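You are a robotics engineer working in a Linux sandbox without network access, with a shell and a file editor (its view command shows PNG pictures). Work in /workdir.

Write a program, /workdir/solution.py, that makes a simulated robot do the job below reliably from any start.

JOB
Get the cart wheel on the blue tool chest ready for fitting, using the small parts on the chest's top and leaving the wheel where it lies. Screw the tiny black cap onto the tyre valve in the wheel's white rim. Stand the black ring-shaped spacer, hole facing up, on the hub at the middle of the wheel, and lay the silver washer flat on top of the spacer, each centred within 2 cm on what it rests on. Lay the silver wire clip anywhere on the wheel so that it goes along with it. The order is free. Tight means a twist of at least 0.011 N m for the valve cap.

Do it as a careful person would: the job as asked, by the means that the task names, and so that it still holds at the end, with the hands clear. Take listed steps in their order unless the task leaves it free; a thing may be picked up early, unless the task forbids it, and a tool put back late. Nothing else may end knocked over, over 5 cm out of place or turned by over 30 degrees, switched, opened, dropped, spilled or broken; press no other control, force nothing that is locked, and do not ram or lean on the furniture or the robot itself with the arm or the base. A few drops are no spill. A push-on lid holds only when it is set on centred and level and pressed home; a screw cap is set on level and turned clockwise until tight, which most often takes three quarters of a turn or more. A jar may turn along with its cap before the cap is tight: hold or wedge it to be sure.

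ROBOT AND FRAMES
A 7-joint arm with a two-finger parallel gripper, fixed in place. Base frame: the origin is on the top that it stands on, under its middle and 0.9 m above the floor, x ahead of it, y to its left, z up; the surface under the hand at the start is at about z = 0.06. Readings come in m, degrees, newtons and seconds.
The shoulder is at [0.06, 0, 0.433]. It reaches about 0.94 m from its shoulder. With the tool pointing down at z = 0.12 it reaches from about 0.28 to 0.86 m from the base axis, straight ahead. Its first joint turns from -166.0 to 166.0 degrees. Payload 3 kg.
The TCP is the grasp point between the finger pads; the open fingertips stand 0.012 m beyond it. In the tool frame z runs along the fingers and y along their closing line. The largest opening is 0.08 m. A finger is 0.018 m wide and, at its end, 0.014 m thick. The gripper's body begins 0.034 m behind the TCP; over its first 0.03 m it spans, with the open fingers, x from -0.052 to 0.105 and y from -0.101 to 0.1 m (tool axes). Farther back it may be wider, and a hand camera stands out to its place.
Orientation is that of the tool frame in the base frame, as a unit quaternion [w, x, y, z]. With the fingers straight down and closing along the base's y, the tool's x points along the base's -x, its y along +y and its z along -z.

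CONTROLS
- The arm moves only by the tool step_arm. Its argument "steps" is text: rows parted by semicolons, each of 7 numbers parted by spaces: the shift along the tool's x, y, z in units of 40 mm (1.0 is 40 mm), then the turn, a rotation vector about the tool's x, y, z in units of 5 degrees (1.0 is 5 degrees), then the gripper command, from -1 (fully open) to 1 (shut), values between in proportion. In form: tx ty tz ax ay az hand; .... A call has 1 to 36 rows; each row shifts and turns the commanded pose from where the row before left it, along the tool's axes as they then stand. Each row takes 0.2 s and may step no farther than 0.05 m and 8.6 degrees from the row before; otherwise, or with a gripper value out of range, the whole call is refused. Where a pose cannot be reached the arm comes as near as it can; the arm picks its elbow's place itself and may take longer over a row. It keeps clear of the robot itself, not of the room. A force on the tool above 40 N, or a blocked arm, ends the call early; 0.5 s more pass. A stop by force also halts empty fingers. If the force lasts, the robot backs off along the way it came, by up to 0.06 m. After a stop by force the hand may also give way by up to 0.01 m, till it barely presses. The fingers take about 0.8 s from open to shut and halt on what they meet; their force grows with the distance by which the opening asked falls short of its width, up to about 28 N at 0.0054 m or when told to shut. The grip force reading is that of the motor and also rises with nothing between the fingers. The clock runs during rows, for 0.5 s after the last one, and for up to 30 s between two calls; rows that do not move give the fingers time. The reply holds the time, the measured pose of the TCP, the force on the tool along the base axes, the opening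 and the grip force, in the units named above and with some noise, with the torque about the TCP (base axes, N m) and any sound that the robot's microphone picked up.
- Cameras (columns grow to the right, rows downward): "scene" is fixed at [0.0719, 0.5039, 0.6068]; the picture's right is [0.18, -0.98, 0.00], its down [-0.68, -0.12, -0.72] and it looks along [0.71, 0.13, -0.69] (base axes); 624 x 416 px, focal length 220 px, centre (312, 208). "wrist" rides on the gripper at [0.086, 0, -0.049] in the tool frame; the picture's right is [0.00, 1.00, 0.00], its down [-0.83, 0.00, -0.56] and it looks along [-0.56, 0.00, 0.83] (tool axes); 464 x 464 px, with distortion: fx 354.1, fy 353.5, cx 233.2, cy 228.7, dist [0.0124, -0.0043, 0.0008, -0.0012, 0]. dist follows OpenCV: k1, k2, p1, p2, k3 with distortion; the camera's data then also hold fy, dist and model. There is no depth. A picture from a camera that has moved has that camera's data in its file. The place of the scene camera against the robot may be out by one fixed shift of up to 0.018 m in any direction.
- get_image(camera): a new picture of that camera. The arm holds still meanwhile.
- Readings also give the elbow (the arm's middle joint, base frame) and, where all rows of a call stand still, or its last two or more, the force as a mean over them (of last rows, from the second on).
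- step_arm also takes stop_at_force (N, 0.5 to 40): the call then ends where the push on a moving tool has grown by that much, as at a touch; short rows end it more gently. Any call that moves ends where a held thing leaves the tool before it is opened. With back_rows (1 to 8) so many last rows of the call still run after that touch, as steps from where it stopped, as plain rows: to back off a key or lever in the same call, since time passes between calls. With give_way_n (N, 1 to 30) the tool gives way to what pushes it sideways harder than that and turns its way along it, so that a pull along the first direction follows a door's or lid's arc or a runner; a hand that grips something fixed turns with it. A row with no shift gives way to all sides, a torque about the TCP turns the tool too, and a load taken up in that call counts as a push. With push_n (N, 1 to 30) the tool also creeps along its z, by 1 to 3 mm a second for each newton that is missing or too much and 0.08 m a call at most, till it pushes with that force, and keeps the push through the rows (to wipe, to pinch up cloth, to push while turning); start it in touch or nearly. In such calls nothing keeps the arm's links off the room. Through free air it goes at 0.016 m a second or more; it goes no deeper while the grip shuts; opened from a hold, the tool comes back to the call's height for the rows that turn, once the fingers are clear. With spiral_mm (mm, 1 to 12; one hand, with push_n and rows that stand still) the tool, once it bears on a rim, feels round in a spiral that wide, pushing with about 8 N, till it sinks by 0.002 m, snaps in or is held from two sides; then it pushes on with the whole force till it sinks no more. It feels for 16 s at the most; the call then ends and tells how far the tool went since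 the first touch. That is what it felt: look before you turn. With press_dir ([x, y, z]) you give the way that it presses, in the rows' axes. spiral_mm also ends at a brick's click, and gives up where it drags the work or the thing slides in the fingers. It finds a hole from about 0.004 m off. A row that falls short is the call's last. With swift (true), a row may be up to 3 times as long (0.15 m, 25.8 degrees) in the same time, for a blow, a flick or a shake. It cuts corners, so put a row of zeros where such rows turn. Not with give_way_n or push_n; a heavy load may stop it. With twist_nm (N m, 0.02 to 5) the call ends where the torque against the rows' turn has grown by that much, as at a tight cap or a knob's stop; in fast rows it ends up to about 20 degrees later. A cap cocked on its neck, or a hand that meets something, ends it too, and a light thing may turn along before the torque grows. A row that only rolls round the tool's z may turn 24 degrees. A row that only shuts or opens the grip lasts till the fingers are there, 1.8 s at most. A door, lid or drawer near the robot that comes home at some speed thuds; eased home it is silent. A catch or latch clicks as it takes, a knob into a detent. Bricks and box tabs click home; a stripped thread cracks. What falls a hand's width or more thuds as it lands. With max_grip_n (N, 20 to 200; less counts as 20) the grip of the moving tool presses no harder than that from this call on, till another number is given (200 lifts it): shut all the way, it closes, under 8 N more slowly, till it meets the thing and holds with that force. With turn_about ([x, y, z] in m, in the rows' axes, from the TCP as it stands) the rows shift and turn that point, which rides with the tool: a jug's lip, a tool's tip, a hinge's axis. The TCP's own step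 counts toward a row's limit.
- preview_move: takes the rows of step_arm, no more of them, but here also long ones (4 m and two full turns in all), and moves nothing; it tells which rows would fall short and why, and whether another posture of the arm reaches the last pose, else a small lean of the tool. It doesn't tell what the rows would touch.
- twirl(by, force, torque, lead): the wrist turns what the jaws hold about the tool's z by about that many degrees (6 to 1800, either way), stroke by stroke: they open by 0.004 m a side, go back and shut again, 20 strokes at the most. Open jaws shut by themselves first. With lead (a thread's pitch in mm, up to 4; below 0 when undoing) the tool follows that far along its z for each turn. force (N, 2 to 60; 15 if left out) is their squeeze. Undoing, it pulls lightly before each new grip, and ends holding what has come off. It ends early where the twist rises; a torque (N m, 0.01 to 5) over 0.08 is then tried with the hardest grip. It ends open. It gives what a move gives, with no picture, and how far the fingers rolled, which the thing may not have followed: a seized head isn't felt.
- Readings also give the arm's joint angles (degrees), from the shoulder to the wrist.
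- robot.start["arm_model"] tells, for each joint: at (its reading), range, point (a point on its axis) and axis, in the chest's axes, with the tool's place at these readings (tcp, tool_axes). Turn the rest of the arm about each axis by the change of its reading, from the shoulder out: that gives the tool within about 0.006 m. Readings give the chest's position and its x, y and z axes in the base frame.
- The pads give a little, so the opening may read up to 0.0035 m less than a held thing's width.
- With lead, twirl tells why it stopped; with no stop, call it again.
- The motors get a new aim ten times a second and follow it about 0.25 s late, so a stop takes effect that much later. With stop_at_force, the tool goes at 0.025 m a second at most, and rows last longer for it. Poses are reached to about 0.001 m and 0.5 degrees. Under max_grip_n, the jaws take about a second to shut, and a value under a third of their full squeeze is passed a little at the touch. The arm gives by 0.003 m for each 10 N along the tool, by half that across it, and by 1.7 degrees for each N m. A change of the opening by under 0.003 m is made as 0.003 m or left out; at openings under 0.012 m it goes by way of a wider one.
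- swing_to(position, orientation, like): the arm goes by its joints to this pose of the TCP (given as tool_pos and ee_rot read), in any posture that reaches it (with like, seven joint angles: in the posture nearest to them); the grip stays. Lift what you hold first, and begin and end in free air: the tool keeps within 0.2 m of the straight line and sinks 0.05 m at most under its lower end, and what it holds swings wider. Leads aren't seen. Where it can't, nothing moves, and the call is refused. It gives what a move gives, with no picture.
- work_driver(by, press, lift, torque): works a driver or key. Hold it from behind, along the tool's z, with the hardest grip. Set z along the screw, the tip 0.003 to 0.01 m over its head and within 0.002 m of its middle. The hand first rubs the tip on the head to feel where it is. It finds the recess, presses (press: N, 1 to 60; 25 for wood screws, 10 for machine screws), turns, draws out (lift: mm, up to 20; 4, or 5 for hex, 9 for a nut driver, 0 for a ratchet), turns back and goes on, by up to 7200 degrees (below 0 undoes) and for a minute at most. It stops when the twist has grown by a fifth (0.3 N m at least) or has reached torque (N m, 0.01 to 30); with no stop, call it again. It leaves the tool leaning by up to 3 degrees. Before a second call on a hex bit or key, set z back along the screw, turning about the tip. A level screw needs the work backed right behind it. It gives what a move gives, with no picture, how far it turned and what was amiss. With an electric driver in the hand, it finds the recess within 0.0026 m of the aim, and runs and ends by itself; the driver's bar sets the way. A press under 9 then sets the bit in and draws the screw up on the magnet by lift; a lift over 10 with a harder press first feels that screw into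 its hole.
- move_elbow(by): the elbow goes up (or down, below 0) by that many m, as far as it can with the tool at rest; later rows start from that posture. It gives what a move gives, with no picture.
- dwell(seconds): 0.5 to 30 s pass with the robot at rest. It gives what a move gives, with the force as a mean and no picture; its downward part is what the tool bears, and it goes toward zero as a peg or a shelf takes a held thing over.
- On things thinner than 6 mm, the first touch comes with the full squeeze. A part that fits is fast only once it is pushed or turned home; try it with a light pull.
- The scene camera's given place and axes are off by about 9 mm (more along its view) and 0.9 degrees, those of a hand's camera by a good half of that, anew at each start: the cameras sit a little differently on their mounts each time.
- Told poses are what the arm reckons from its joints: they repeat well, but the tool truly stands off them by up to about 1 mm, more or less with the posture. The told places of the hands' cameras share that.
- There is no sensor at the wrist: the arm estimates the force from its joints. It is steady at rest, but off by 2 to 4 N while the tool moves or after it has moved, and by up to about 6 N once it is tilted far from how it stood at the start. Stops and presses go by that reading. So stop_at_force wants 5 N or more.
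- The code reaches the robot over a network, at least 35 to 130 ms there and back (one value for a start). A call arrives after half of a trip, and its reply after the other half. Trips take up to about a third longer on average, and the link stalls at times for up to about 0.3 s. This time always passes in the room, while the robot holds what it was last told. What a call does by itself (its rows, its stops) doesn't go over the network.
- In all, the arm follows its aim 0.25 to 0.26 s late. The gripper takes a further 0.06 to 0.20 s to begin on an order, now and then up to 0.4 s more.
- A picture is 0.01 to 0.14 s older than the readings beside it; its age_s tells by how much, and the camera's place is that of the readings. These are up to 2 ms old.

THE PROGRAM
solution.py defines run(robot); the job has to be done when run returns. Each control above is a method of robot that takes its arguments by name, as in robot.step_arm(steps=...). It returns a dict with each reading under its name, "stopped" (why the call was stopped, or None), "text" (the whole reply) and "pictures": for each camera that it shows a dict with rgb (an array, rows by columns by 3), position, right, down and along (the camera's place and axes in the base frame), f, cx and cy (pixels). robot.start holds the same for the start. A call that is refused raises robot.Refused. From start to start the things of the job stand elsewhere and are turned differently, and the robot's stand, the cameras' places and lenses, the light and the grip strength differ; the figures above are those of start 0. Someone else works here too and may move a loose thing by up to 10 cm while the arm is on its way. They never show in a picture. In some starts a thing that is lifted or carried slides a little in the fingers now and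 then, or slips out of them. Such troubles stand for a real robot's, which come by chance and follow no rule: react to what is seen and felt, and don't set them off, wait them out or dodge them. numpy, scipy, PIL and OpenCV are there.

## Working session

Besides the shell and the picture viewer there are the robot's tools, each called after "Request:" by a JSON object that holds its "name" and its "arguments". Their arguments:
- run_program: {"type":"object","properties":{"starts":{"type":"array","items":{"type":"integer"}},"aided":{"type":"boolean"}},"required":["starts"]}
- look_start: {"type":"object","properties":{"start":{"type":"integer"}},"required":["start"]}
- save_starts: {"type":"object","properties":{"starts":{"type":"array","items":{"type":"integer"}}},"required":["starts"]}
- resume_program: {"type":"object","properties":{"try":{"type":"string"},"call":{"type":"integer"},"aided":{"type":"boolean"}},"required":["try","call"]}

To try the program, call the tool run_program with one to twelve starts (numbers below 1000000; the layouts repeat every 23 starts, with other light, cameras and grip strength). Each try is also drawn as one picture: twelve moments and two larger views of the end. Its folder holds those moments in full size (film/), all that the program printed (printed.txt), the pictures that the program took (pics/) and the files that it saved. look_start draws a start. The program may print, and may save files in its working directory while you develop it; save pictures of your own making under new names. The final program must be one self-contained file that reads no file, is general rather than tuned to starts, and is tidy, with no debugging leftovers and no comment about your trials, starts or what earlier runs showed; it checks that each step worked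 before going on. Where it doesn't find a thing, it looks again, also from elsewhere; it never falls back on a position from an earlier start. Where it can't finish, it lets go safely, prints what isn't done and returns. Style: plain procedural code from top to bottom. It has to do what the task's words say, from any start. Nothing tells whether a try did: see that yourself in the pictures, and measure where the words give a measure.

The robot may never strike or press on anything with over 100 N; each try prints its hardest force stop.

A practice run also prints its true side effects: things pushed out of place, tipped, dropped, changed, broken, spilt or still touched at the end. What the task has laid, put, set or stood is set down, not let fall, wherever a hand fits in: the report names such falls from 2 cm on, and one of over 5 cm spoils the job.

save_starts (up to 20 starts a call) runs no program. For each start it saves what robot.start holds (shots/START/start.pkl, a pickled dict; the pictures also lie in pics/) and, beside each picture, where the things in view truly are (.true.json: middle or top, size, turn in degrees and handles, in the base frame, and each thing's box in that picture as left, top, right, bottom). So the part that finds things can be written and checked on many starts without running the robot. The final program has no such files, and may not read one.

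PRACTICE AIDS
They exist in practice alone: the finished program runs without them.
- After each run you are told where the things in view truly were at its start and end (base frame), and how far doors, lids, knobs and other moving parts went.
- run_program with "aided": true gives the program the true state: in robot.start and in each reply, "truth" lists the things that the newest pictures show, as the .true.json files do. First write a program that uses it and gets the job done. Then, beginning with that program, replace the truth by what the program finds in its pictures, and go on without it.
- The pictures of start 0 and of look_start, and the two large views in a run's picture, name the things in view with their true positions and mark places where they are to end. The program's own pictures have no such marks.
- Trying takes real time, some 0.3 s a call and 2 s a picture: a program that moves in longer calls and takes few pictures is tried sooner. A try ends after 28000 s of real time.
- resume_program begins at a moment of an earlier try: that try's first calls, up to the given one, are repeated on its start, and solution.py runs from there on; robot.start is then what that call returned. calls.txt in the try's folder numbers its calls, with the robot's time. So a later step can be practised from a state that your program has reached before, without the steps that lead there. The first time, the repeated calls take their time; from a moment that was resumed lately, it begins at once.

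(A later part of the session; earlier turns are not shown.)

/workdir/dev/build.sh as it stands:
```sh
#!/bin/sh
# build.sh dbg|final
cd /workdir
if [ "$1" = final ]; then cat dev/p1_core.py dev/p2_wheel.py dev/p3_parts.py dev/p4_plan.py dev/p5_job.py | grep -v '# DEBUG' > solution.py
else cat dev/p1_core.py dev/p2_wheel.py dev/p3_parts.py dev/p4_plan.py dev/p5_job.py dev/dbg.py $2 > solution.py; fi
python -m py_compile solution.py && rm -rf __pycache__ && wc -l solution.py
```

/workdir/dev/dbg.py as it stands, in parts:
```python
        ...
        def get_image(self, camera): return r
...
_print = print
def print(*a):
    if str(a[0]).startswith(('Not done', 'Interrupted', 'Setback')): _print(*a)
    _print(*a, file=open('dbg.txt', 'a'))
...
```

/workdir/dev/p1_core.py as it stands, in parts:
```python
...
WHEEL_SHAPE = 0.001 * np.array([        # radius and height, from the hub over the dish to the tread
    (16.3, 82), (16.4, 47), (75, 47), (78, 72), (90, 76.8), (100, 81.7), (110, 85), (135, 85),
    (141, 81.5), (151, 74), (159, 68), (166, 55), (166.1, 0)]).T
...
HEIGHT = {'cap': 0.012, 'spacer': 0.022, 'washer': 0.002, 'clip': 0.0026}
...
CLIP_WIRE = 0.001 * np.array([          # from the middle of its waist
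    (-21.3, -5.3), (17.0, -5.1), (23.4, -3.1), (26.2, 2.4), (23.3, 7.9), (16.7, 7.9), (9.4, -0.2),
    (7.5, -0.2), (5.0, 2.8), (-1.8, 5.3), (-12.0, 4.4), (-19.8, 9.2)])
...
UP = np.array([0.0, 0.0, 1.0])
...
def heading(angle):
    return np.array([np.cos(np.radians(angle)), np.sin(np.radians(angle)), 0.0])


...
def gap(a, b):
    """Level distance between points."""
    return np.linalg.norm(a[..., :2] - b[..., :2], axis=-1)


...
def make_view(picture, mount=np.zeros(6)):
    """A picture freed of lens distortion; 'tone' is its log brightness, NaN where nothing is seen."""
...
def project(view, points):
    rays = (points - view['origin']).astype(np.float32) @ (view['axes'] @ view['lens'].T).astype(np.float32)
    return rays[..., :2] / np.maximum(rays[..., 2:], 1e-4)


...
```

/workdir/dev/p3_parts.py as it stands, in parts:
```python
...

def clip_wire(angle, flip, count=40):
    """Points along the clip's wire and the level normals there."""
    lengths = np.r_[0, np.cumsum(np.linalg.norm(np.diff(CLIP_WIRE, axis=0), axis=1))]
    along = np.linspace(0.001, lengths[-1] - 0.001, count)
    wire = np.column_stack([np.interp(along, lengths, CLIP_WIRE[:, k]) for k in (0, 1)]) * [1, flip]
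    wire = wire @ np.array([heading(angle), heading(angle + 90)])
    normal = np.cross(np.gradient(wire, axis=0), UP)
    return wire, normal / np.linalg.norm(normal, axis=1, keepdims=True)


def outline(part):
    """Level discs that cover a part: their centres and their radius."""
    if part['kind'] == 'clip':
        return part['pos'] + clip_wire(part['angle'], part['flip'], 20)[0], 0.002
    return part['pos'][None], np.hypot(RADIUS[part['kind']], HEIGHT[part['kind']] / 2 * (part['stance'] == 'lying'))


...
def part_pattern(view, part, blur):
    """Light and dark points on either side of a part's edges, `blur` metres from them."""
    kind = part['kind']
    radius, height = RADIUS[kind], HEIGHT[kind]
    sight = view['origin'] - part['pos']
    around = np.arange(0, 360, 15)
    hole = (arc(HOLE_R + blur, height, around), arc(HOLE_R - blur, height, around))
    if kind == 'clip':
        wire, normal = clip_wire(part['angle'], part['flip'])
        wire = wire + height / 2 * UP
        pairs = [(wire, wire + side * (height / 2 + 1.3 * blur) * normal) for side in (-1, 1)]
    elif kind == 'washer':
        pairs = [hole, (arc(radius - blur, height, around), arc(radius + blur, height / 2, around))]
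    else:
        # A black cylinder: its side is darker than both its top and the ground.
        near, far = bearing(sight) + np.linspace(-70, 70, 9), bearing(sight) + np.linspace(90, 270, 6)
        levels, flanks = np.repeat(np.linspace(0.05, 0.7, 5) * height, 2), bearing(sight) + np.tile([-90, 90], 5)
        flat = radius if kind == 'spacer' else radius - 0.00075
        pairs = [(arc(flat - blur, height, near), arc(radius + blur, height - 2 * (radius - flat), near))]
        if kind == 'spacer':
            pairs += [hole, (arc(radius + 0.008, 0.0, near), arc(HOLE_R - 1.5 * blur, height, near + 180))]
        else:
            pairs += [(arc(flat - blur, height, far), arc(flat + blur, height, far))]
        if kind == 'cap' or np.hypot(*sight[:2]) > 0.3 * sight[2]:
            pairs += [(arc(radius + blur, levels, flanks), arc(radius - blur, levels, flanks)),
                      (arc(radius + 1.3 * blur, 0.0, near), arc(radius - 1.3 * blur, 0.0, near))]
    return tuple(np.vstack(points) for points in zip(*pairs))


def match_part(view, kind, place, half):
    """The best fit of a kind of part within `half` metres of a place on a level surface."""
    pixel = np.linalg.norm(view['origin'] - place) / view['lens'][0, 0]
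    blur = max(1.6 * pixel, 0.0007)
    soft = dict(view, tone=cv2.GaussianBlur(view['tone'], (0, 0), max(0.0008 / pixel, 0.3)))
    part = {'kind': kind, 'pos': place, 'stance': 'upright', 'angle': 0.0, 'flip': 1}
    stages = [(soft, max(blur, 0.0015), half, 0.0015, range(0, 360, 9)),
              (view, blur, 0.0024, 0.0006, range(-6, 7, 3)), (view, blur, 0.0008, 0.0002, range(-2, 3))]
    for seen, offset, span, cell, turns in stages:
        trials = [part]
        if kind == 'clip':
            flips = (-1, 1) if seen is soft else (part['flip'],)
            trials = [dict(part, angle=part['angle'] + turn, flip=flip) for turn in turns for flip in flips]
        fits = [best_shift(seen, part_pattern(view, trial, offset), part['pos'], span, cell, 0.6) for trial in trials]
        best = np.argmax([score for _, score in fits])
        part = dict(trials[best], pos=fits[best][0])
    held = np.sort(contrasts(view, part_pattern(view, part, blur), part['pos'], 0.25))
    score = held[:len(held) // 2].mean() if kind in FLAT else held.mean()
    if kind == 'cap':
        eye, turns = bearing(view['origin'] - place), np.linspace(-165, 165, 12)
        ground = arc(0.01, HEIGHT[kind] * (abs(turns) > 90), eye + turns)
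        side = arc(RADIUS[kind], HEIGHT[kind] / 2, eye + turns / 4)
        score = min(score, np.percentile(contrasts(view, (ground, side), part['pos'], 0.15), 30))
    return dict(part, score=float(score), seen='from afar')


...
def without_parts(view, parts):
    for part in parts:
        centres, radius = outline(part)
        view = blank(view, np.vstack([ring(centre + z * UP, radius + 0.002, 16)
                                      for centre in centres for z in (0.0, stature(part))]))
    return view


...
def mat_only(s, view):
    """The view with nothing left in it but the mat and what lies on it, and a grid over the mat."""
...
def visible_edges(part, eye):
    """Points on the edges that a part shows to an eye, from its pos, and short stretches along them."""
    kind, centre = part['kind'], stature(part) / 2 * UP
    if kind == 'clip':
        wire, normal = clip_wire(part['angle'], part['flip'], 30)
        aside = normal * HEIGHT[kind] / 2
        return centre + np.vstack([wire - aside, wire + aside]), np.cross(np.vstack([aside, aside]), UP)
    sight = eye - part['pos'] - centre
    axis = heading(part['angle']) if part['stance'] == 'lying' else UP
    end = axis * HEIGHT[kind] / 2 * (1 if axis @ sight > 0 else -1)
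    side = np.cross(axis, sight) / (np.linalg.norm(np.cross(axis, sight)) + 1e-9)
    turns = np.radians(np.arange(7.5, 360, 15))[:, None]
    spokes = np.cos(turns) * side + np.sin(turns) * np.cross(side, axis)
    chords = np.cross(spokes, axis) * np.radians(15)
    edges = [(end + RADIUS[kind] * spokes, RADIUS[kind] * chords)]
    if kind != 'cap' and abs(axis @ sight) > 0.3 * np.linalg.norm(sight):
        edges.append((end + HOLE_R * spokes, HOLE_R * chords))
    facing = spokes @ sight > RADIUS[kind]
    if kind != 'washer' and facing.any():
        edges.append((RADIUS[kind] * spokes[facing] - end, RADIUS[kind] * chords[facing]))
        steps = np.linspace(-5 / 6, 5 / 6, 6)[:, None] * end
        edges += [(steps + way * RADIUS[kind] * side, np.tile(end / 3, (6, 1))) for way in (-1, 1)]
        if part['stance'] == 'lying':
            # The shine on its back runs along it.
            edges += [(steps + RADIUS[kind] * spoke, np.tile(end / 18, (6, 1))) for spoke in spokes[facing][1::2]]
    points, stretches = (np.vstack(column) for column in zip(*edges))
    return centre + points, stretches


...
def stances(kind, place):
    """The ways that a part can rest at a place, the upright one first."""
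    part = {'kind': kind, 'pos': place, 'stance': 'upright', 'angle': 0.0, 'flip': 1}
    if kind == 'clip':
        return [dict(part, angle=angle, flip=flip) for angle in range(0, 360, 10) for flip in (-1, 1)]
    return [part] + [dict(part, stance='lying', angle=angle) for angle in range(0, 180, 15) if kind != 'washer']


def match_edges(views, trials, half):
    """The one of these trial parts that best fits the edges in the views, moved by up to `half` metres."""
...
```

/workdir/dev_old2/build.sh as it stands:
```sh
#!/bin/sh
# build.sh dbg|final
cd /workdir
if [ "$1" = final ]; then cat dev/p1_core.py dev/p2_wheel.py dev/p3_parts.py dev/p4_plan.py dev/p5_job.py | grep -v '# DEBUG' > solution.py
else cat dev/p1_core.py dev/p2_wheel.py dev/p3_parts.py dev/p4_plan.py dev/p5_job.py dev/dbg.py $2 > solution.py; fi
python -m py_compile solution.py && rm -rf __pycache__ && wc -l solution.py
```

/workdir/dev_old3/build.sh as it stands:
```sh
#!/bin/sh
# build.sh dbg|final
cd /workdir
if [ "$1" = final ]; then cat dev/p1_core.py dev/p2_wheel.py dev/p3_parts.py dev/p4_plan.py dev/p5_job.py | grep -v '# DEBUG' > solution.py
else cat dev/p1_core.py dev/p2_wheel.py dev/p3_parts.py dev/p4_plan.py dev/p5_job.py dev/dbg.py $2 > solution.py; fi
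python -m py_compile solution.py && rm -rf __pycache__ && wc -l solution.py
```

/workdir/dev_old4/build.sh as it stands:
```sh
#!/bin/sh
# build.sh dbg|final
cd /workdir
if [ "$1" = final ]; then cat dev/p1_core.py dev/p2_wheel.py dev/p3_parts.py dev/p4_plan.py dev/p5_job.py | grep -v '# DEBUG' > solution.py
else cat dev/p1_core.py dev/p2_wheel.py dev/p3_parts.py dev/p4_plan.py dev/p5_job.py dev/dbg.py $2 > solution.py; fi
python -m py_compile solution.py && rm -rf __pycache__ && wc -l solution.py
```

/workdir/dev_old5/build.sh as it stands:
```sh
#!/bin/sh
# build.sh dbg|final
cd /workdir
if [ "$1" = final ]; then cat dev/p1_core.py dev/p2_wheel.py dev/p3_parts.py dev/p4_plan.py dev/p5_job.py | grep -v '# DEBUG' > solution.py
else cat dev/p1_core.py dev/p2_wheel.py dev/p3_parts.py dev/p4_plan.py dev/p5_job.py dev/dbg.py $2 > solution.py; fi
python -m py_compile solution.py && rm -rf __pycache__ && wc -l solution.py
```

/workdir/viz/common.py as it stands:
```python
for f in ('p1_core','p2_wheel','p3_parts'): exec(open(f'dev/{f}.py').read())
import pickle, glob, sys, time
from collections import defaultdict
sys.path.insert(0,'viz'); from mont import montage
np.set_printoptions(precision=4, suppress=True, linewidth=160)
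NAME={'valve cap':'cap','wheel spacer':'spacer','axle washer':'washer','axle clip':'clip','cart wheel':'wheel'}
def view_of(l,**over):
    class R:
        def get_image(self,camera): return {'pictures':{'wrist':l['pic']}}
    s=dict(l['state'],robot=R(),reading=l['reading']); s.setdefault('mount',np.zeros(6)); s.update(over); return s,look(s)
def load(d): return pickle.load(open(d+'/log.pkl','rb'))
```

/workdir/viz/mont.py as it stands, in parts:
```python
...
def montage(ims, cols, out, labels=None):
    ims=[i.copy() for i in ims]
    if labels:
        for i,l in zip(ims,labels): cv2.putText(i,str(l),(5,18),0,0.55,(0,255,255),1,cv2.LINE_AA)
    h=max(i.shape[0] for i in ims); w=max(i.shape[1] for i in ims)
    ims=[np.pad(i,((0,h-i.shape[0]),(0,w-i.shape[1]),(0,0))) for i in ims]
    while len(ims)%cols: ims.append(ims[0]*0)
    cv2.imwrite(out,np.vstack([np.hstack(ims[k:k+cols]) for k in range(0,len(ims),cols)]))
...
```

View /workdir/runs/041_start321/film.png

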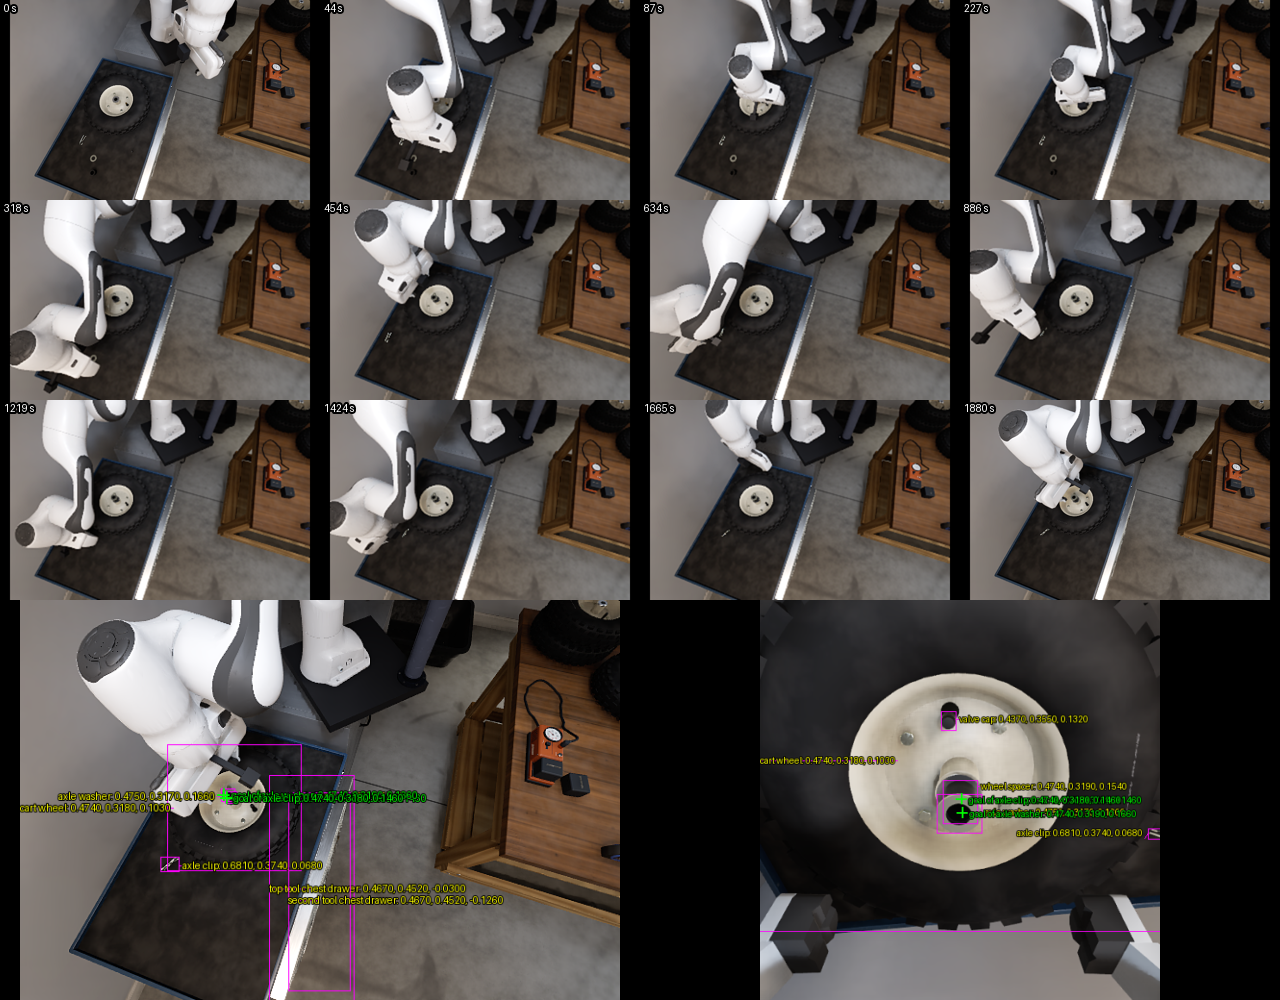

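```bash
cd /workdir && cat > viz/pics.py <<'E'
# pics.py DIR x y z half n1 n2 ...  -> crops around a point from a run's pics
exec(open('viz/common.py').read())
import json
def pic_of(d,n):
    f='%s/pics/%03d_wrist.png'%(d,n); return dict(json.load(open(f[:-4]+'.json')),rgb=cv2.imread(f)[:,:,::-1].copy())
if __name__=='__main__':
    d=sys.argv[1]; c=np.array(sys.argv[2:5],float); half=float(sys.argv[5]); ims=[];labs=[]
    ns=[int(f.split('/')[-1][:-10]) for f in sorted(glob.glob(d+'/pics/*_wrist.png'))]
    ns=sorted(n for n in ns if int(sys.argv[6])<=n<=int(sys.argv[7]))
    for n in ns:
        v=make_view(pic_of(d,n)); dist=np.linalg.norm(v['origin']-c)
        cx,cy=project(v,c[None])[0].astype(int); h=int(half*354/dist)
        if dist>float(sys.argv[8]) or not (40<cx<424 and 40<cy<424): continue
        im=np.pad(v['rgb'],((h,h),(h,h),(0,0)))[cy:cy+2*h,cx:cx+2*h,::-1]
        ims.append(cv2.resize(np.clip((im.clip(0)/255)**0.7*255,0,255).astype(np.uint8),(250,250),interpolation=cv2.INTER_CUBIC)); labs.append(str(n))
    print(labs); montage(ims[:24],6,'viz/m.png',labs[:24])
E
python viz/pics.py runs/041_start321 0.681 0.374 0.066 0.05 190 420 0.26
```

```text
['203', '206', '208', '210', '238', '240', '244', '274', '276', '278', '281', '307', '309', '311', '315', '345', '347', '349', '351', '378', '380', '383', '387', '412', '414', '416', '418']
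```

View /workdir/viz/m.png

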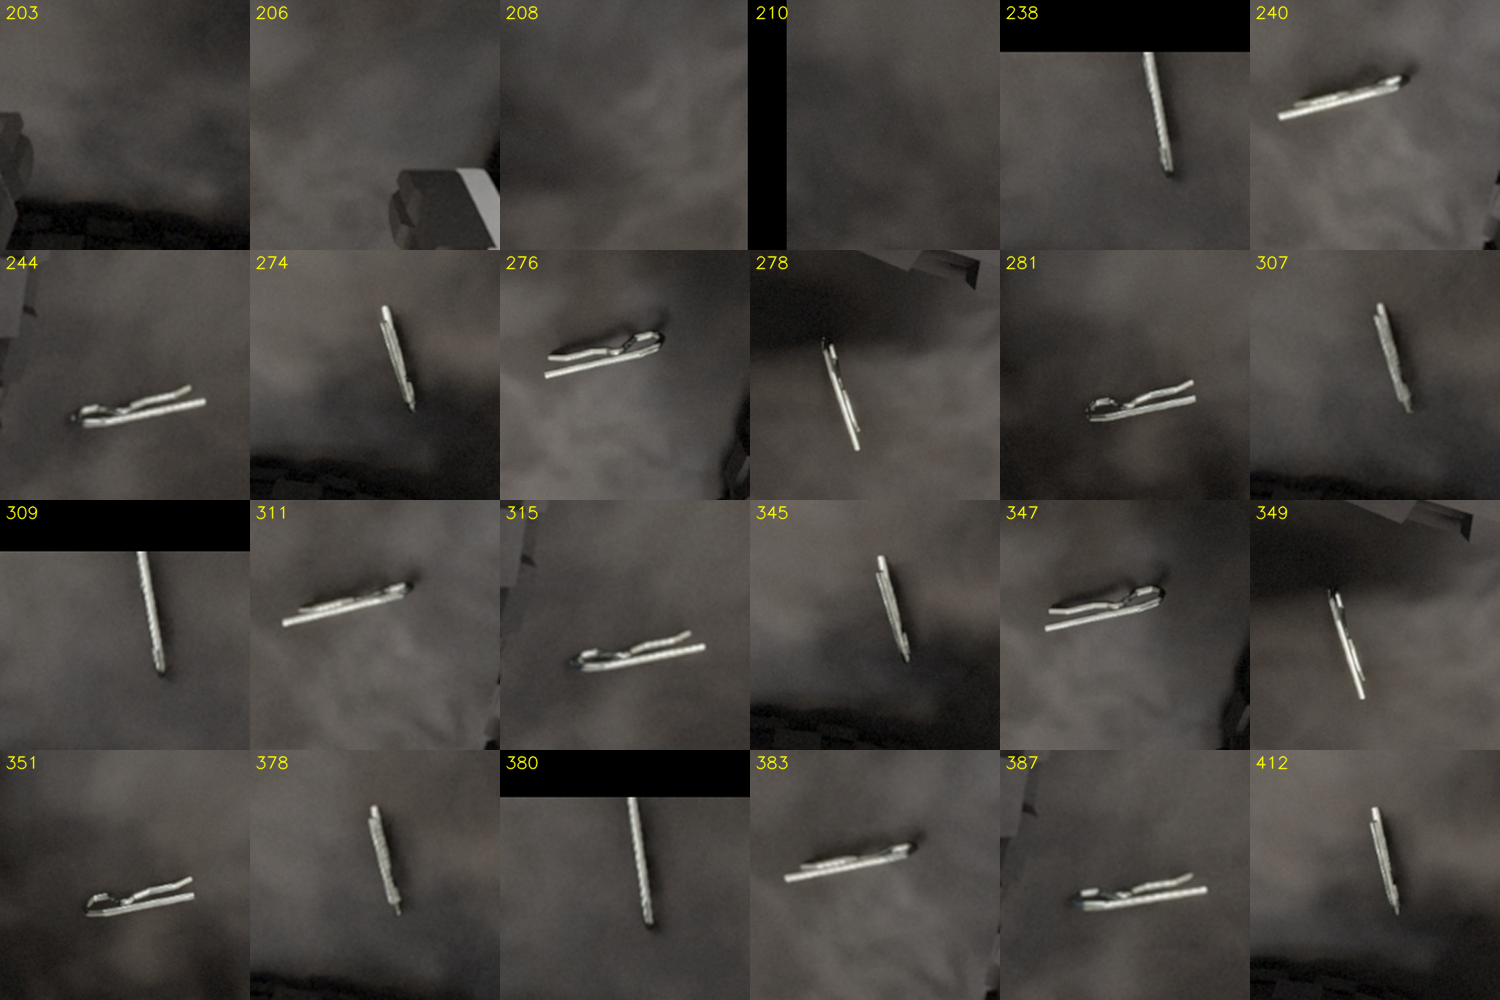

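```bash
cd /workdir; python - <<'E'
import sys; sys.argv=['x']; __name__='x'
exec(open('viz/pics.py').read())
ims=[];labs=[]
for n in (53,61,80,82,85,87,220,241):
    im=pic_of('runs/041_start317',n)['rgb'][:,:,::-1]
    ims.append(((im/255.)**0.75*255).astype(np.uint8)); labs.append(str(n))
montage(ims,4,'viz/m.png',labs)
E
sed -n '45,62p' runs/041_start317/calls.txt; ls runs/041_start317
```

```text
45 84.7 s step_arm
46 86.6 s step_arm
47 87.9 s step_arm
48 90.7 s step_arm
49 90.8 s get_image
50 91.6 s step_arm
51 93.0 s step_arm
52 98.5 s step_arm
53 100.0 s step_arm
54 101.1 s step_arm
55 112.9 s twirl
56 114.2 s step_arm
57 124.9 s twirl
58 126.1 s step_arm
59 127.0 s step_arm
60 128.2 s step_arm
61 129.6 s step_arm
62 134.7 s swing_to
calls.txt
film
film.png
pics
printed.txt
solution.py
```

View /workdir/viz/m.png

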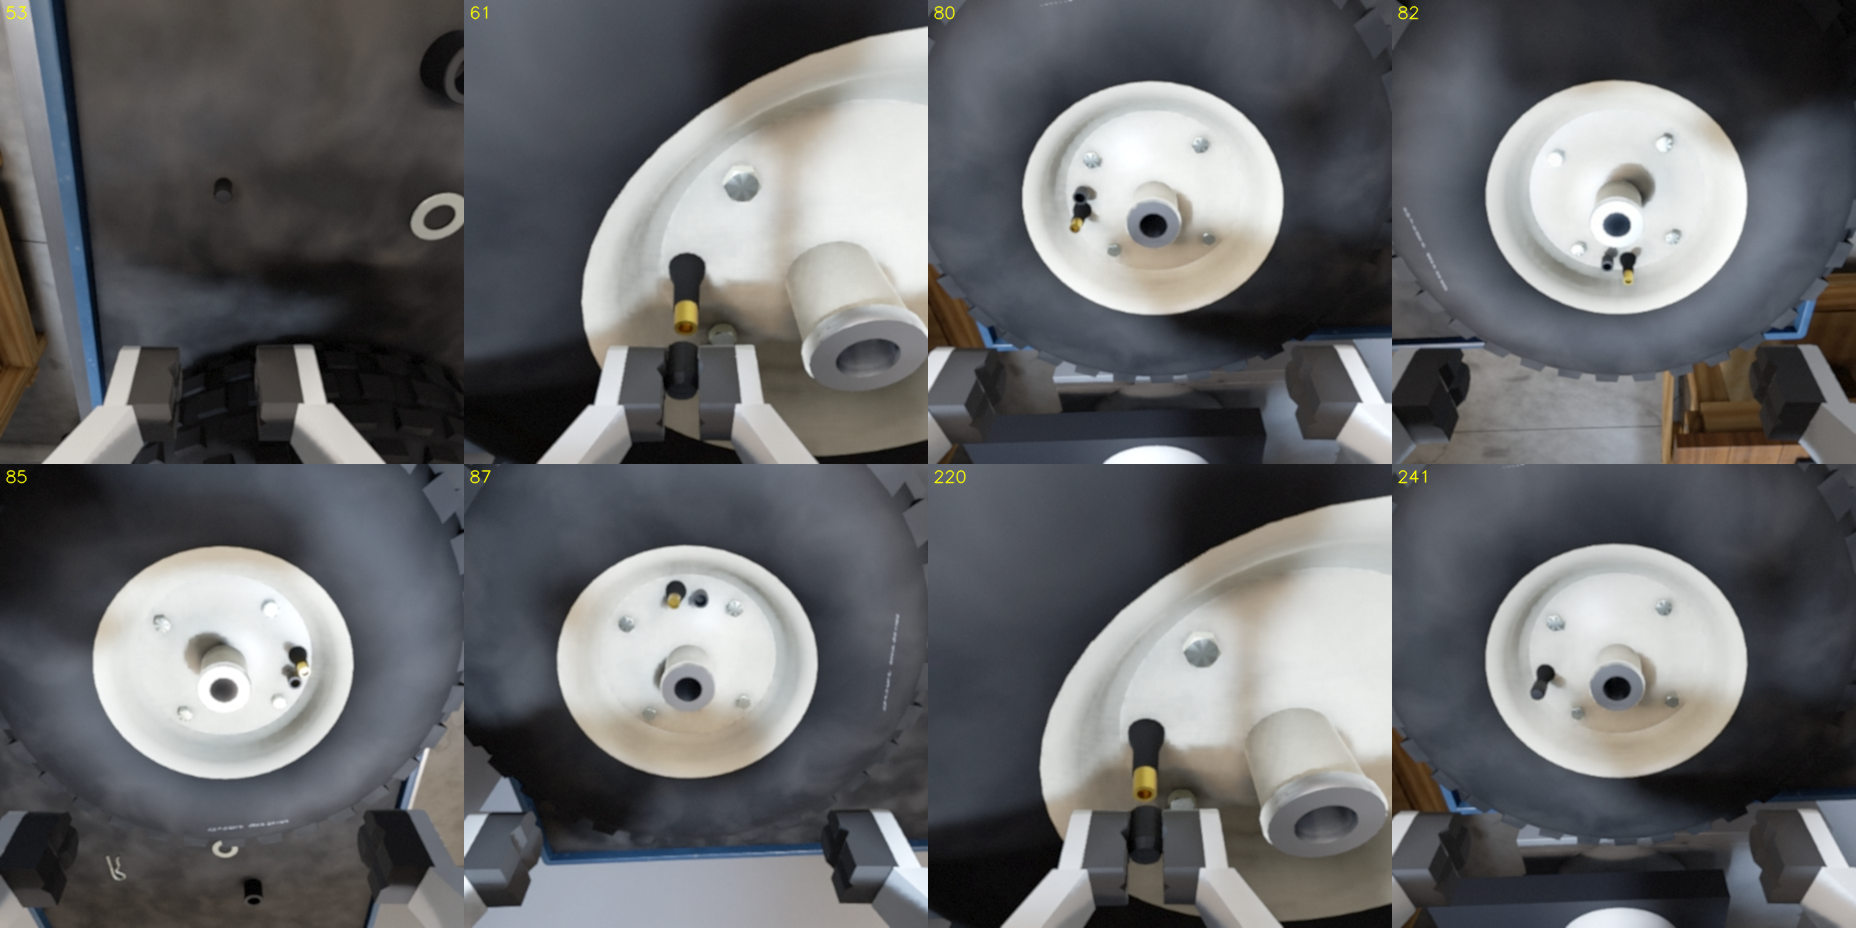

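```bash
cd /workdir && cat > dev/x12.py <<'E'

def _run(robot):
    r = robot.start
    _print({k: v for k, v in r.items() if k not in ('pictures', 'truth', 'text', 'arm_model')})
    _print(r['text'][:1500])
    r = robot.get_image(camera='wrist')
    _print([(t['name'], t['centre'], t['tilt']) for t in r['truth']])
    import PIL.Image
    PIL.Image.fromarray(r['pictures']['wrist']['rgb']).save('after.png')
E
sh dev/build.sh dbg dev/x12.py; grep -h 'spiral\|sank' runs/03[59]_*/dbg.txt runs/026_*/dbg.txt | grep spiral | sed 's/| pos.*stop//' | cut -c1-130
```

```text
1483 solution.py
  85.5 spiral 2 0.0052 [0.0015 0.0001 0.0008]  row 10: it sank and bears again, or is held from two sides
  80.3 spiral 2 0.0049 [-0.0001 -0.0002  0.0011]  row 10: it sank and bears again, or is held from two sides
  77.2 spiral 2 0.0049 [ 0.0008 -0.0011  0.0011]  row 10: it sank and bears again, or is held from two sides
  79.2 spiral 2 0.0051 [0.0001 0.0004 0.0009]  row 10: it sank and bears again, or is held from two sides
  88.5 spiral 2 0.0045 [0.001  0.0004 0.0015]  row 10: it sank and bears again, or is held from two sides
 100.8 spiral 2 0.0037 [ 0.0003 -0.0009  0.0023]  row 10: it sank and bears again, or is held from two sides
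  92.4 spiral 2 0.0053 [0.0004 0.0005 0.0007]  row 10: it sank and bears again, or is held from two sides
  92.3 spiral 2 0.0053 [ 0.0006 -0.0003  0.0007]  row 10: it sank and bears again, or is held from two sides
  92.4 spiral 2 0.0049 [-0.0002  0.0001  0.0011]  row 10: it sank and bears again, or is held from two sides
  93.6 spiral 2 0.0048 [0.0008 0.0008 0.0012]  row 10: it sank and bears again, or is held from two sides
  91.0 spiral 2 0.0051 [ 0.0002 -0.0001  0.0009]  row 10: it sank and bears again, or is held from two sides
  93.3 spiral 2 0.0054 [0.0003 0.0002 0.0006]  row 10: it sank and bears again, or is held from two sides
  94.1 spiral 2 0.0050 [0.0005 0.0004 0.001 ]  row 10: it sank and bears again, or is held from two sides
  92.2 spiral 2 0.0046 [ 0.0005 -0.0007  0.0014]  row 10: it sank and bears again, or is held from two sides
 101.3 spiral 2 0.0046 [-0.0001  0.0006  0.0014]  row 10: it sank and bears again, or is held from two sides
 100.5 spiral 2 0.0050 [0.0008 0.0004 0.001 ]  row 10: it sank and bears again, or is held from two sides
  77.5 spiral 0.0050 [-0.0004 -0.0002  0.001 ]  row 10: it sank and bears again, or is held from two sides
  80.7 spiral 0.0054 [ 0.     -0.0002  0.0006]  row 10: it sank and bears again, or is held from two sides
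  89.6 spiral 0.0009 [ 0.0011 -0.0015  0.0051]  None
 170.4 spiral 0.0053 [-0.0002  0.0008  0.0007]  row 10: it sank and bears again, or is held from two sides
  76.8 spiral 0.0053 [-0.0004 -0.0009  0.0007]  row 10: it sank and bears again, or is held from two sides
  77.5 spiral 0.0051 [0.0006 0.0001 0.0009]  row 10: it sank and bears again, or is held from two sides
  80.1 spiral 0.0056 [-0.0003 -0.0001  0.0004]  row 10: it sank and bears again, or is held from two sides
  74.2 spiral 0.0048 [ 0.0006 -0.0004  0.0012]  row 10: it sank and bears again, or is held from two sides
  76.6 spiral 0.0048 [0.0002 0.0001 0.0012]  row 9: it sank and bears again, or is held from two sides
  87.2 spiral 0.0054 [ 0.0004 -0.0006  0.0006]  row 10: it sank and bears again, or is held from two sides
  74.2 spiral 0.0046 [0.0003 0.0011 0.0014]  row 10: it sank and bears again, or is held from two sides
  94.2 spiral 0.0053 [-0.0001  0.0007  0.0007]  row 10: it sank and bears again, or is held from two sides
  91.7 spiral -0.0003 [ 0.0009 -0.0005  0.0063]  None
 189.7 spiral 0.0049 [-0.0006 -0.0004  0.0011]  row 10: it sank and bears again, or is held from two sides
```

Request:
{"name": "resume_program", "arguments": {"try": "041_start317", "call": 52, "aided": true}}

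```text
start 317: the program ran to its end; ended at 99 s after 1 calls; force stops 0; side effects: valve cap is still touched; picture: runs/042_start317/film.png
truly, at the start (base frame, m): cart wheel middle [0.447, -0.016, 0.103], turned 96.0 degrees; wheel spacer middle [0.782, 0.003, 0.071], turned -145.0 degrees; axle washer middle [0.708, -0.029, 0.061], turned -44.0 degrees
truly, at the end (base frame, m): cart wheel middle [0.447, -0.016, 0.103], turned 96.0 degrees; wheel spacer middle [0.782, 0.003, 0.071], turned -145.0 degrees; axle washer middle [0.708, -0.029, 0.061], turned -44.0 degrees; valve cap middle [0.443, 0.036, 0.139], turned 88.0 degrees; top tool chest drawer middle [0.6, 0.04, -0.03], slid to 0.0 (shut 0.0, open 0.375); second tool chest drawer middle [0.6, 0.04, -0.126], slid to 0.0 (shut 0.0, open 0.375); third tool chest drawer middle [0.6, 0.04, -0.223], slid to 0.0 (shut 0.0, open 0.375)
truly, parts that move: top tool chest drawer slides from 0 (shut) to 375 (open) mm: 0 at the start, 0 to 0 on the way, 0 at the end; second tool chest drawer slides from 0 (shut) to 375 (open) mm: 0 at the start, 0 to 0 on the way, 0 at the end; third tool chest drawer slides from 0 (shut) to 375 (open) mm: 0 at the start, 0 to 0 on the way, 0 at the end; fourth tool chest drawer slides from 0 (shut) to 375 (open) mm: 0 at the start, 0 to 0 on the way, 0 at the end
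{'stopped': 'stopped in row 10: it sank and bears again, or is held from two sides; the commanded pose is now the measured one', 'time_s': 98.5, 'tool_pos': [0.4439, 0.0362, 0.1479], 'ee_rot': [-0.003, 0.998, 0.07, 0.001], 'ft_force': [1.6, 1.9, 2.0], 'mean force': [0.49, 2.0, 5.55], 'torque': [-0.14, 0.25, -0.06], 'gripper_width': 0.009, 'grip_force': 41.9, 'joint angles': [-50.8, 22.4, 44.3, 152.7, -55.2, 18.5, -143.0], 'elbow': [0.215, -0.099, 0.7031], "joints allow a turn about the tool's z of": [350.0, -80.0], 'the tool went since the first touch': [0.0024, -0.0004, 0.0], 'chest position': [-0.0002, -0.0, 0.4333], 'chest axes': [[1.0, 0.0, 0.0], [0.0, 1.0, 0.0], [0.0, 0.0, 1.0]], 'stopped in row 10': 'it sank and bears again, or is held from two sides; the commanded pose is now the measured one'}
time_s: 98.5
tool_pos: [0.4439, 0.0362, 0.1479]
ee_rot: [-0.003, 0.998, 0.07, 0.001]
ft_force: [1.6, 1.9, 2.0]
mean force: [0.49, 2.0, 5.55]
torque: [-0.14, 0.25, -0.06]
gripper_width: 0.009
grip_force: 41.9
joint angles: [-50.8, 22.4, 44.3, 152.7, -55.2, 18.5, -143.0]
elbow: [0.215, -0.099, 0.7031]
joints allow a turn about the tool's z of: [350.0, -80.0]
the tool went since the first touch: [0.0024, -0.0004, 0.0]
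chest position: [-0.0002, -0.0, 0.4333]
chest axes: [[1.0, 0.0, 0.0], [0.0, 1.0, 0.0], [0.0, 0.0, 1.0]]
stopped in row 10: it sank and bears again, or is held from two sides; the commanded pose is now the measured one
EXCEPTION KeyError: 'tilt'
```

```bash
cd /workdir && cp -r dev dev_old6 && python - <<'E'
p='dev/p3_parts.py'; t=open(p).read()
old=t[t.index('def clip_wire'):t.index('def outline')]
new='''def clip_wire(part, count, sight=UP):
    """Points along the clip's wire, from its pos, and the normals there that run across a line of sight."""
    lengths = np.r_[0, np.cumsum(np.linalg.norm(np.diff(CLIP_WIRE, axis=0), axis=1))]
    along = np.linspace(0.001, lengths[-1] - 0.001, count)
    wire = np.column_stack([np.interp(along, lengths, CLIP_WIRE[:, k]) for k in (0, 1)])
    wire = wire @ [heading(part['angle']), heading(part['roll'])[:2] @ [heading(part['angle'] + 90), UP]]
    normal = np.cross(np.gradient(wire, axis=0), sight)
    return wire - wire[:, 2].min() * UP, normal / np.linalg.norm(normal, axis=1, keepdims=True)


'''
t=t.replace(old,new)
t=t.replace("clip_wire(part['angle'], part['flip'], 20)[0]","clip_wire(part, 20)[0]")
t=t.replace("wire, normal = clip_wire(part['angle'], part['flip'])","wire, normal = clip_wire(part, 40)")
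t=t.replace("'angle': 0.0, 'flip': 1}","'angle': 0.0, 'roll': 0}")
t=t.replace("""            flips = (-1, 1) if seen is soft else (part['flip'],)
            trials = [dict(part, angle=part['angle'] + turn, flip=flip) for turn in turns for flip in flips]""",
"""            rolls = (0, 180) if seen is soft else (part['roll'],)
            trials = [dict(part, angle=part['angle'] + turn, roll=roll) for turn in turns for roll in rolls]""")
t=t.replace("""    if kind == 'clip':
        wire, normal = clip_wire(part['angle'], part['flip'], 30)
        aside = normal * HEIGHT[kind] / 2
        return centre + np.vstack([wire - aside, wire + aside]), np.cross(np.vstack([aside, aside]), UP)
    sight = eye - part['pos'] - centre
""","""    sight = eye - part['pos'] - centre
    if kind == 'clip':
        wire, normal = clip_wire(part, 30, sight)
        aside = normal * HEIGHT[kind] / 2
        return centre + np.vstack([wire - aside, wire + aside]), np.tile(np.gradient(wire, axis=0), (2, 1))
""")
t=t.replace("return [dict(part, angle=angle, flip=flip) for angle in range(0, 360, 10) for flip in (-1, 1)]",
            "return [dict(part, angle=angle, roll=roll) for angle in range(0, 360, 10) for roll in (0, 90, 180, 270)]")
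open(p,'w').write(t)
E
grep -n flip dev/p[1-5]_[cwpj]*.py; cat > viz/tr.py <<'E'
# clip matcher: old vs new, flat vs on edge, on logged examine groups
import sys; sys.argv=['x']+sys.argv[1:]; __name__='x'
exec(open('viz/pics.py').read())
OLD={}
for f in ('p1_core','p2_wheel','p3_parts'): exec(open(f'dev_old6/{f}.py').read(),OLD)
def fix(s):
    for p in list(s['parts'].values()): p.setdefault('roll', 0 if p.get('flip',1)>0 else 180)
for g in ((274,276,278,281),(238,240,242,244),(345,347,349,351)):
    vs=[make_view(pic_of('runs/041_start321',n)) for n in g]; c=np.array([0.685,0.370,0.06]); t0=time.time()
    a=match_edges(vs,[t for t in stances('clip',c) if t['roll']%180==0],0.03); b=match_edges(vs,stances('clip',c),0.03)
    print(g,'flat %.2f'%a['score'],a['pos'],a['angle'],'any %.2f'%b['score'],b['pos'],b['angle'],b['roll'],'%.1fs'%(time.time()-t0))
for d in sorted(glob.glob(sys.argv[1]))[:int(sys.argv[2])]:
    L=load(d); i=0
    while i<len(L):
        if L[i]['tag']!='examine': i+=1; continue
        grp=L[i:i+4]; i+=4
        if len(grp)<4: break
        sv=[view_of(l) for l in grp]; s=sv[0][0]; fix(s)
        # aim point of the four views
        A=sum(np.eye(3)-np.outer(v['axes'][:,2],v['axes'][:,2]) for _,v in sv); B=sum((np.eye(3)-np.outer(v['axes'][:,2],v['axes'][:,2]))@v['origin'] for _,v in sv)
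        c=np.linalg.solve(A,B); r=gap(c,s['wheel']); z=np.interp(r,*WHEEL_SHAPE) if r<0.15 else 0; c[2]=s['top']+z
        vs=[without_parts(v if z else mat_only(s,v)[0],[p for p in s['parts'].values() if p['kind']!='clip']) for _,v in sv]
        tr=[t for l in grp for t in l['truth'] if t['name']=='axle clip']
        o=OLD['match_edges'](vs,OLD['stances']('clip',c),0.03)
        a=match_edges(vs,[t for t in stances('clip',c) if t['roll']%180==0],0.03); b=match_edges(vs,[t for t in stances('clip',c) if t['roll']%180],0.03)
        print(d[5:],i,'wheel' if z else 'mat','clip dist',tr and round(float(gap(c,np.array(tr[0]['centre']))),3),'old %.2f flat %.2f edge %.2f'%(o['score'],a['score'],b['score']),'d %.1f'%(1000*gap(o['pos'],a['pos'])),flush=True)
E
timeout 550 python viz/tr.py 'runs/032_*' 6
```

```text
(274, 276, 278, 281) flat 0.29 [0.6927 0.3703 0.06  ] 45 any 0.58 [0.6955 0.3687 0.06  ] 225 270 3.7s
(238, 240, 242, 244) flat 0.37 [0.701  0.3698 0.06  ] 43 any 0.63 [0.693  0.3695 0.06  ] 45 270 3.6s
(345, 347, 349, 351) flat 0.28 [0.693  0.3725 0.06  ] 45 any 0.58 [0.6943 0.3707 0.06  ] 225 270 3.8s
032_start117 31 mat clip dist 0.231 old 0.11 flat 0.11 edge 0.14 d 0.0
032_start117 41 mat clip dist 0.111 old 0.18 flat 0.18 edge 0.20 d 0.0
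032_start117 50 mat clip dist 0.108 old 0.19 flat 0.18 edge 0.20 d 25.9
032_start117 65 mat clip dist 0.009 old 0.72 flat 0.70 edge 0.51 d 0.2
032_start117 70 mat clip dist 0.011 old 0.71 flat 0.69 edge 0.51 d 0.6
032_start117 75 mat clip dist 0.012 old 0.70 flat 0.68 edge 0.51 d 0.2
032_start117 80 wheel clip dist 0.002 old 0.74 flat 0.72 edge 0.53 d 0.0
032_start118 25 mat clip dist 0.199 old 0.10 flat 0.09 edge 0.11 d 33.6
032_start118 30 mat clip dist 0.249 old 0.07 flat 0.06 edge 0.06 d 19.1
032_start118 35 mat clip dist 0.19 old 0.10 flat 0.11 edge 0.13 d 3.4
032_start118 40 mat clip dist 0.191 old 0.08 flat 0.08 edge 0.07 d 0.7
032_start118 55 mat clip dist 0.095 old 0.10 flat 0.09 edge 0.15 d 31.9
032_start118 70 mat clip dist 0.047 old 0.32 flat 0.33 edge 0.50 d 0.2
032_start118 85 mat clip dist 0.017 old 0.69 flat 0.68 edge 0.43 d 0.4
032_start118 90 mat clip dist 0.013 old 0.70 flat 0.69 edge 0.46 d 0.2
032_start118 95 wheel clip dist 0.003 old 0.74 flat 0.73 edge 0.53 d 0.0
032_start122 25 mat clip dist 0.254 old 0.09 flat 0.09 edge 0.15 d 0.0
032_start122 29 wheel clip dist 0.317 old 0.17 flat 0.17 edge 0.20 d 3.1
032_start122 33 wheel clip dist 0.356 old 0.15 flat 0.16 edge 0.18 d 0.0
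032_start122 41 mat clip dist 0.231 old 0.10 flat 0.10 edge 0.08 d 0.0
032_start122 46 mat clip dist 0.233 old 0.10 flat 0.10 edge 0.11 d 0.2
032_start122 50 wheel clip dist 0.318 old 0.19 flat 0.18 edge 0.21 d 0.0
032_start122 54 wheel clip dist 0.356 old 0.16 flat 0.16 edge 0.18 d 0.0
032_start122 63 mat clip dist 0.244 old 0.09 flat 0.09 edge 0.11 d 3.1
032_start122 68 mat clip dist 0.22 old 0.10 flat 0.10 edge 0.12 d 4.0
032_start122 72 mat clip dist 0.242 old 0.10 flat 0.10 edge 0.10 d 0.0
032_start122 99 mat clip dist 0.239 old 0.06 flat 0.06 edge 0.08 d 15.9
032_start122 104 mat clip dist 0.236 old 0.11 flat 0.11 edge 0.10 d 0.0
032_start122 108 wheel clip dist 0.318 old 0.19 flat 0.18 edge 0.21 d 0.0
032_start122 112 wheel clip dist 0.356 old 0.16 flat 0.16 edge 0.18 d 0.0
032_start122 145 mat clip dist 0.243 old 0.06 flat 0.05 edge 0.07 d 0.0
032_start122 160 mat clip dist 0.15 old 0.19 flat 0.19 edge 0.20 d 7.8
032_start122 169 mat clip dist 0.144 old 0.19 flat 0.19 edge 0.20 d 27.1
032_start122 184 mat clip dist 0.014 old 0.78 flat 0.76 edge 0.49 d 0.2
032_start122 193 mat clip dist 0.013 old 0.73 flat 0.72 edge 0.46 d 0.0
032_start122 202 mat clip dist 0.014 old 0.78 flat 0.77 edge 0.49 d 0.0
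032_start126 25 mat clip dist 0.235 old 0.12 flat 0.12 edge 0.11 d 14.8
032_start126 30 mat clip dist 0.232 old 0.13 flat 0.13 edge 0.10 d 0.4
032_start126 35 mat clip dist 0.234 old 0.07 flat 0.07 edge 0.08 d 2.5
032_start126 40 mat clip dist 0.235 old 0.13 flat 0.13 edge 0.12 d 0.4
032_start126 45 mat clip dist 0.244 old 0.10 flat 0.10 edge 0.08 d 0.3
032_start126 66 mat clip dist 0.128 old 0.19 flat 0.19 edge 0.20 d 0.2
032_start126 81 mat clip dist 0.016 old 0.72 flat 0.71 edge 0.44 d 0.0
032_start126 86 wheel clip dist 0.004 old 0.74 flat 0.73 edge 0.52 d 0.0
032_start129 25 mat clip dist 0.27 old 0.12 flat 0.13 edge 0.12 d 0.0
032_start129 30 mat clip dist 0.222 old 0.12 flat 0.11 edge 0.10 d 0.2
032_start129 35 mat clip dist 0.227 old 0.10 flat 0.10 edge 0.07 d 0.6
032_start129 50 mat clip dist 0.202 old 0.13 flat 0.13 edge 0.16 d 1.5
032_start129 65 mat clip dist 0.102 old 0.20 flat 0.18 edge 0.20 d 9.4
032_start129 80 mat clip dist 0.016 old 0.76 flat 0.74 edge 0.43 d 0.0
032_start129 85 mat clip dist 0.012 old 0.73 flat 0.71 edge 0.44 d 0.2
032_start129 90 mat clip dist 0.013 old 0.74 flat 0.72 edge 0.44 d 0.2
032_start129 95 wheel clip dist 0.002 old 0.73 flat 0.72 edge 0.55 d 0.0
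032_start130 25 mat clip dist 0.198 old 0.12 flat 0.12 edge 0.09 d 0.9
032_start130 30 mat clip dist 0.209 old 0.10 flat 0.11 edge 0.10 d 0.4
032_start130 35 mat clip dist 0.207 old 0.11 flat 0.10 edge 0.07 d 0.0
032_start130 50 mat clip dist 0.148 old 0.12 flat 0.12 edge 0.17 d 0.8
032_start130 65 mat clip dist 0.06 old 0.20 flat 0.22 edge 0.20 d 29.4
032_start130 80 mat clip dist 0.015 old 0.77 flat 0.75 edge 0.48 d 0.0
032_start130 85 mat clip dist 0.015 old 0.78 flat 0.75 edge 0.48 d 0.0
032_start130 90 mat clip dist 0.013 old 0.77 flat 0.75 edge 0.46 d 0.0
032_start130 95 mat clip dist 0.013 old 0.77 flat 0.75 edge 0.46 d 0.2
032_start130 100 mat clip dist 0.017 old 0.76 flat 0.74 edge 0.46 d 0.4
032_start130 105 mat clip dist 0.013 old 0.75 flat 0.73 edge 0.46 d 0.4
032_start130 110 mat clip dist 0.016 old 0.77 flat 0.75 edge 0.46 d 0.0
032_start130 115 mat clip dist 0.016 old 0.77 flat 0.75 edge 0.46 d 0.0
032_start130 124 mat clip dist 0.011 old 0.75 flat 0.73 edge 0.47 d 0.3
032_start130 129 wheel clip dist 0.004 old 0.74 flat 0.73 edge 0.53 d 0.0
```

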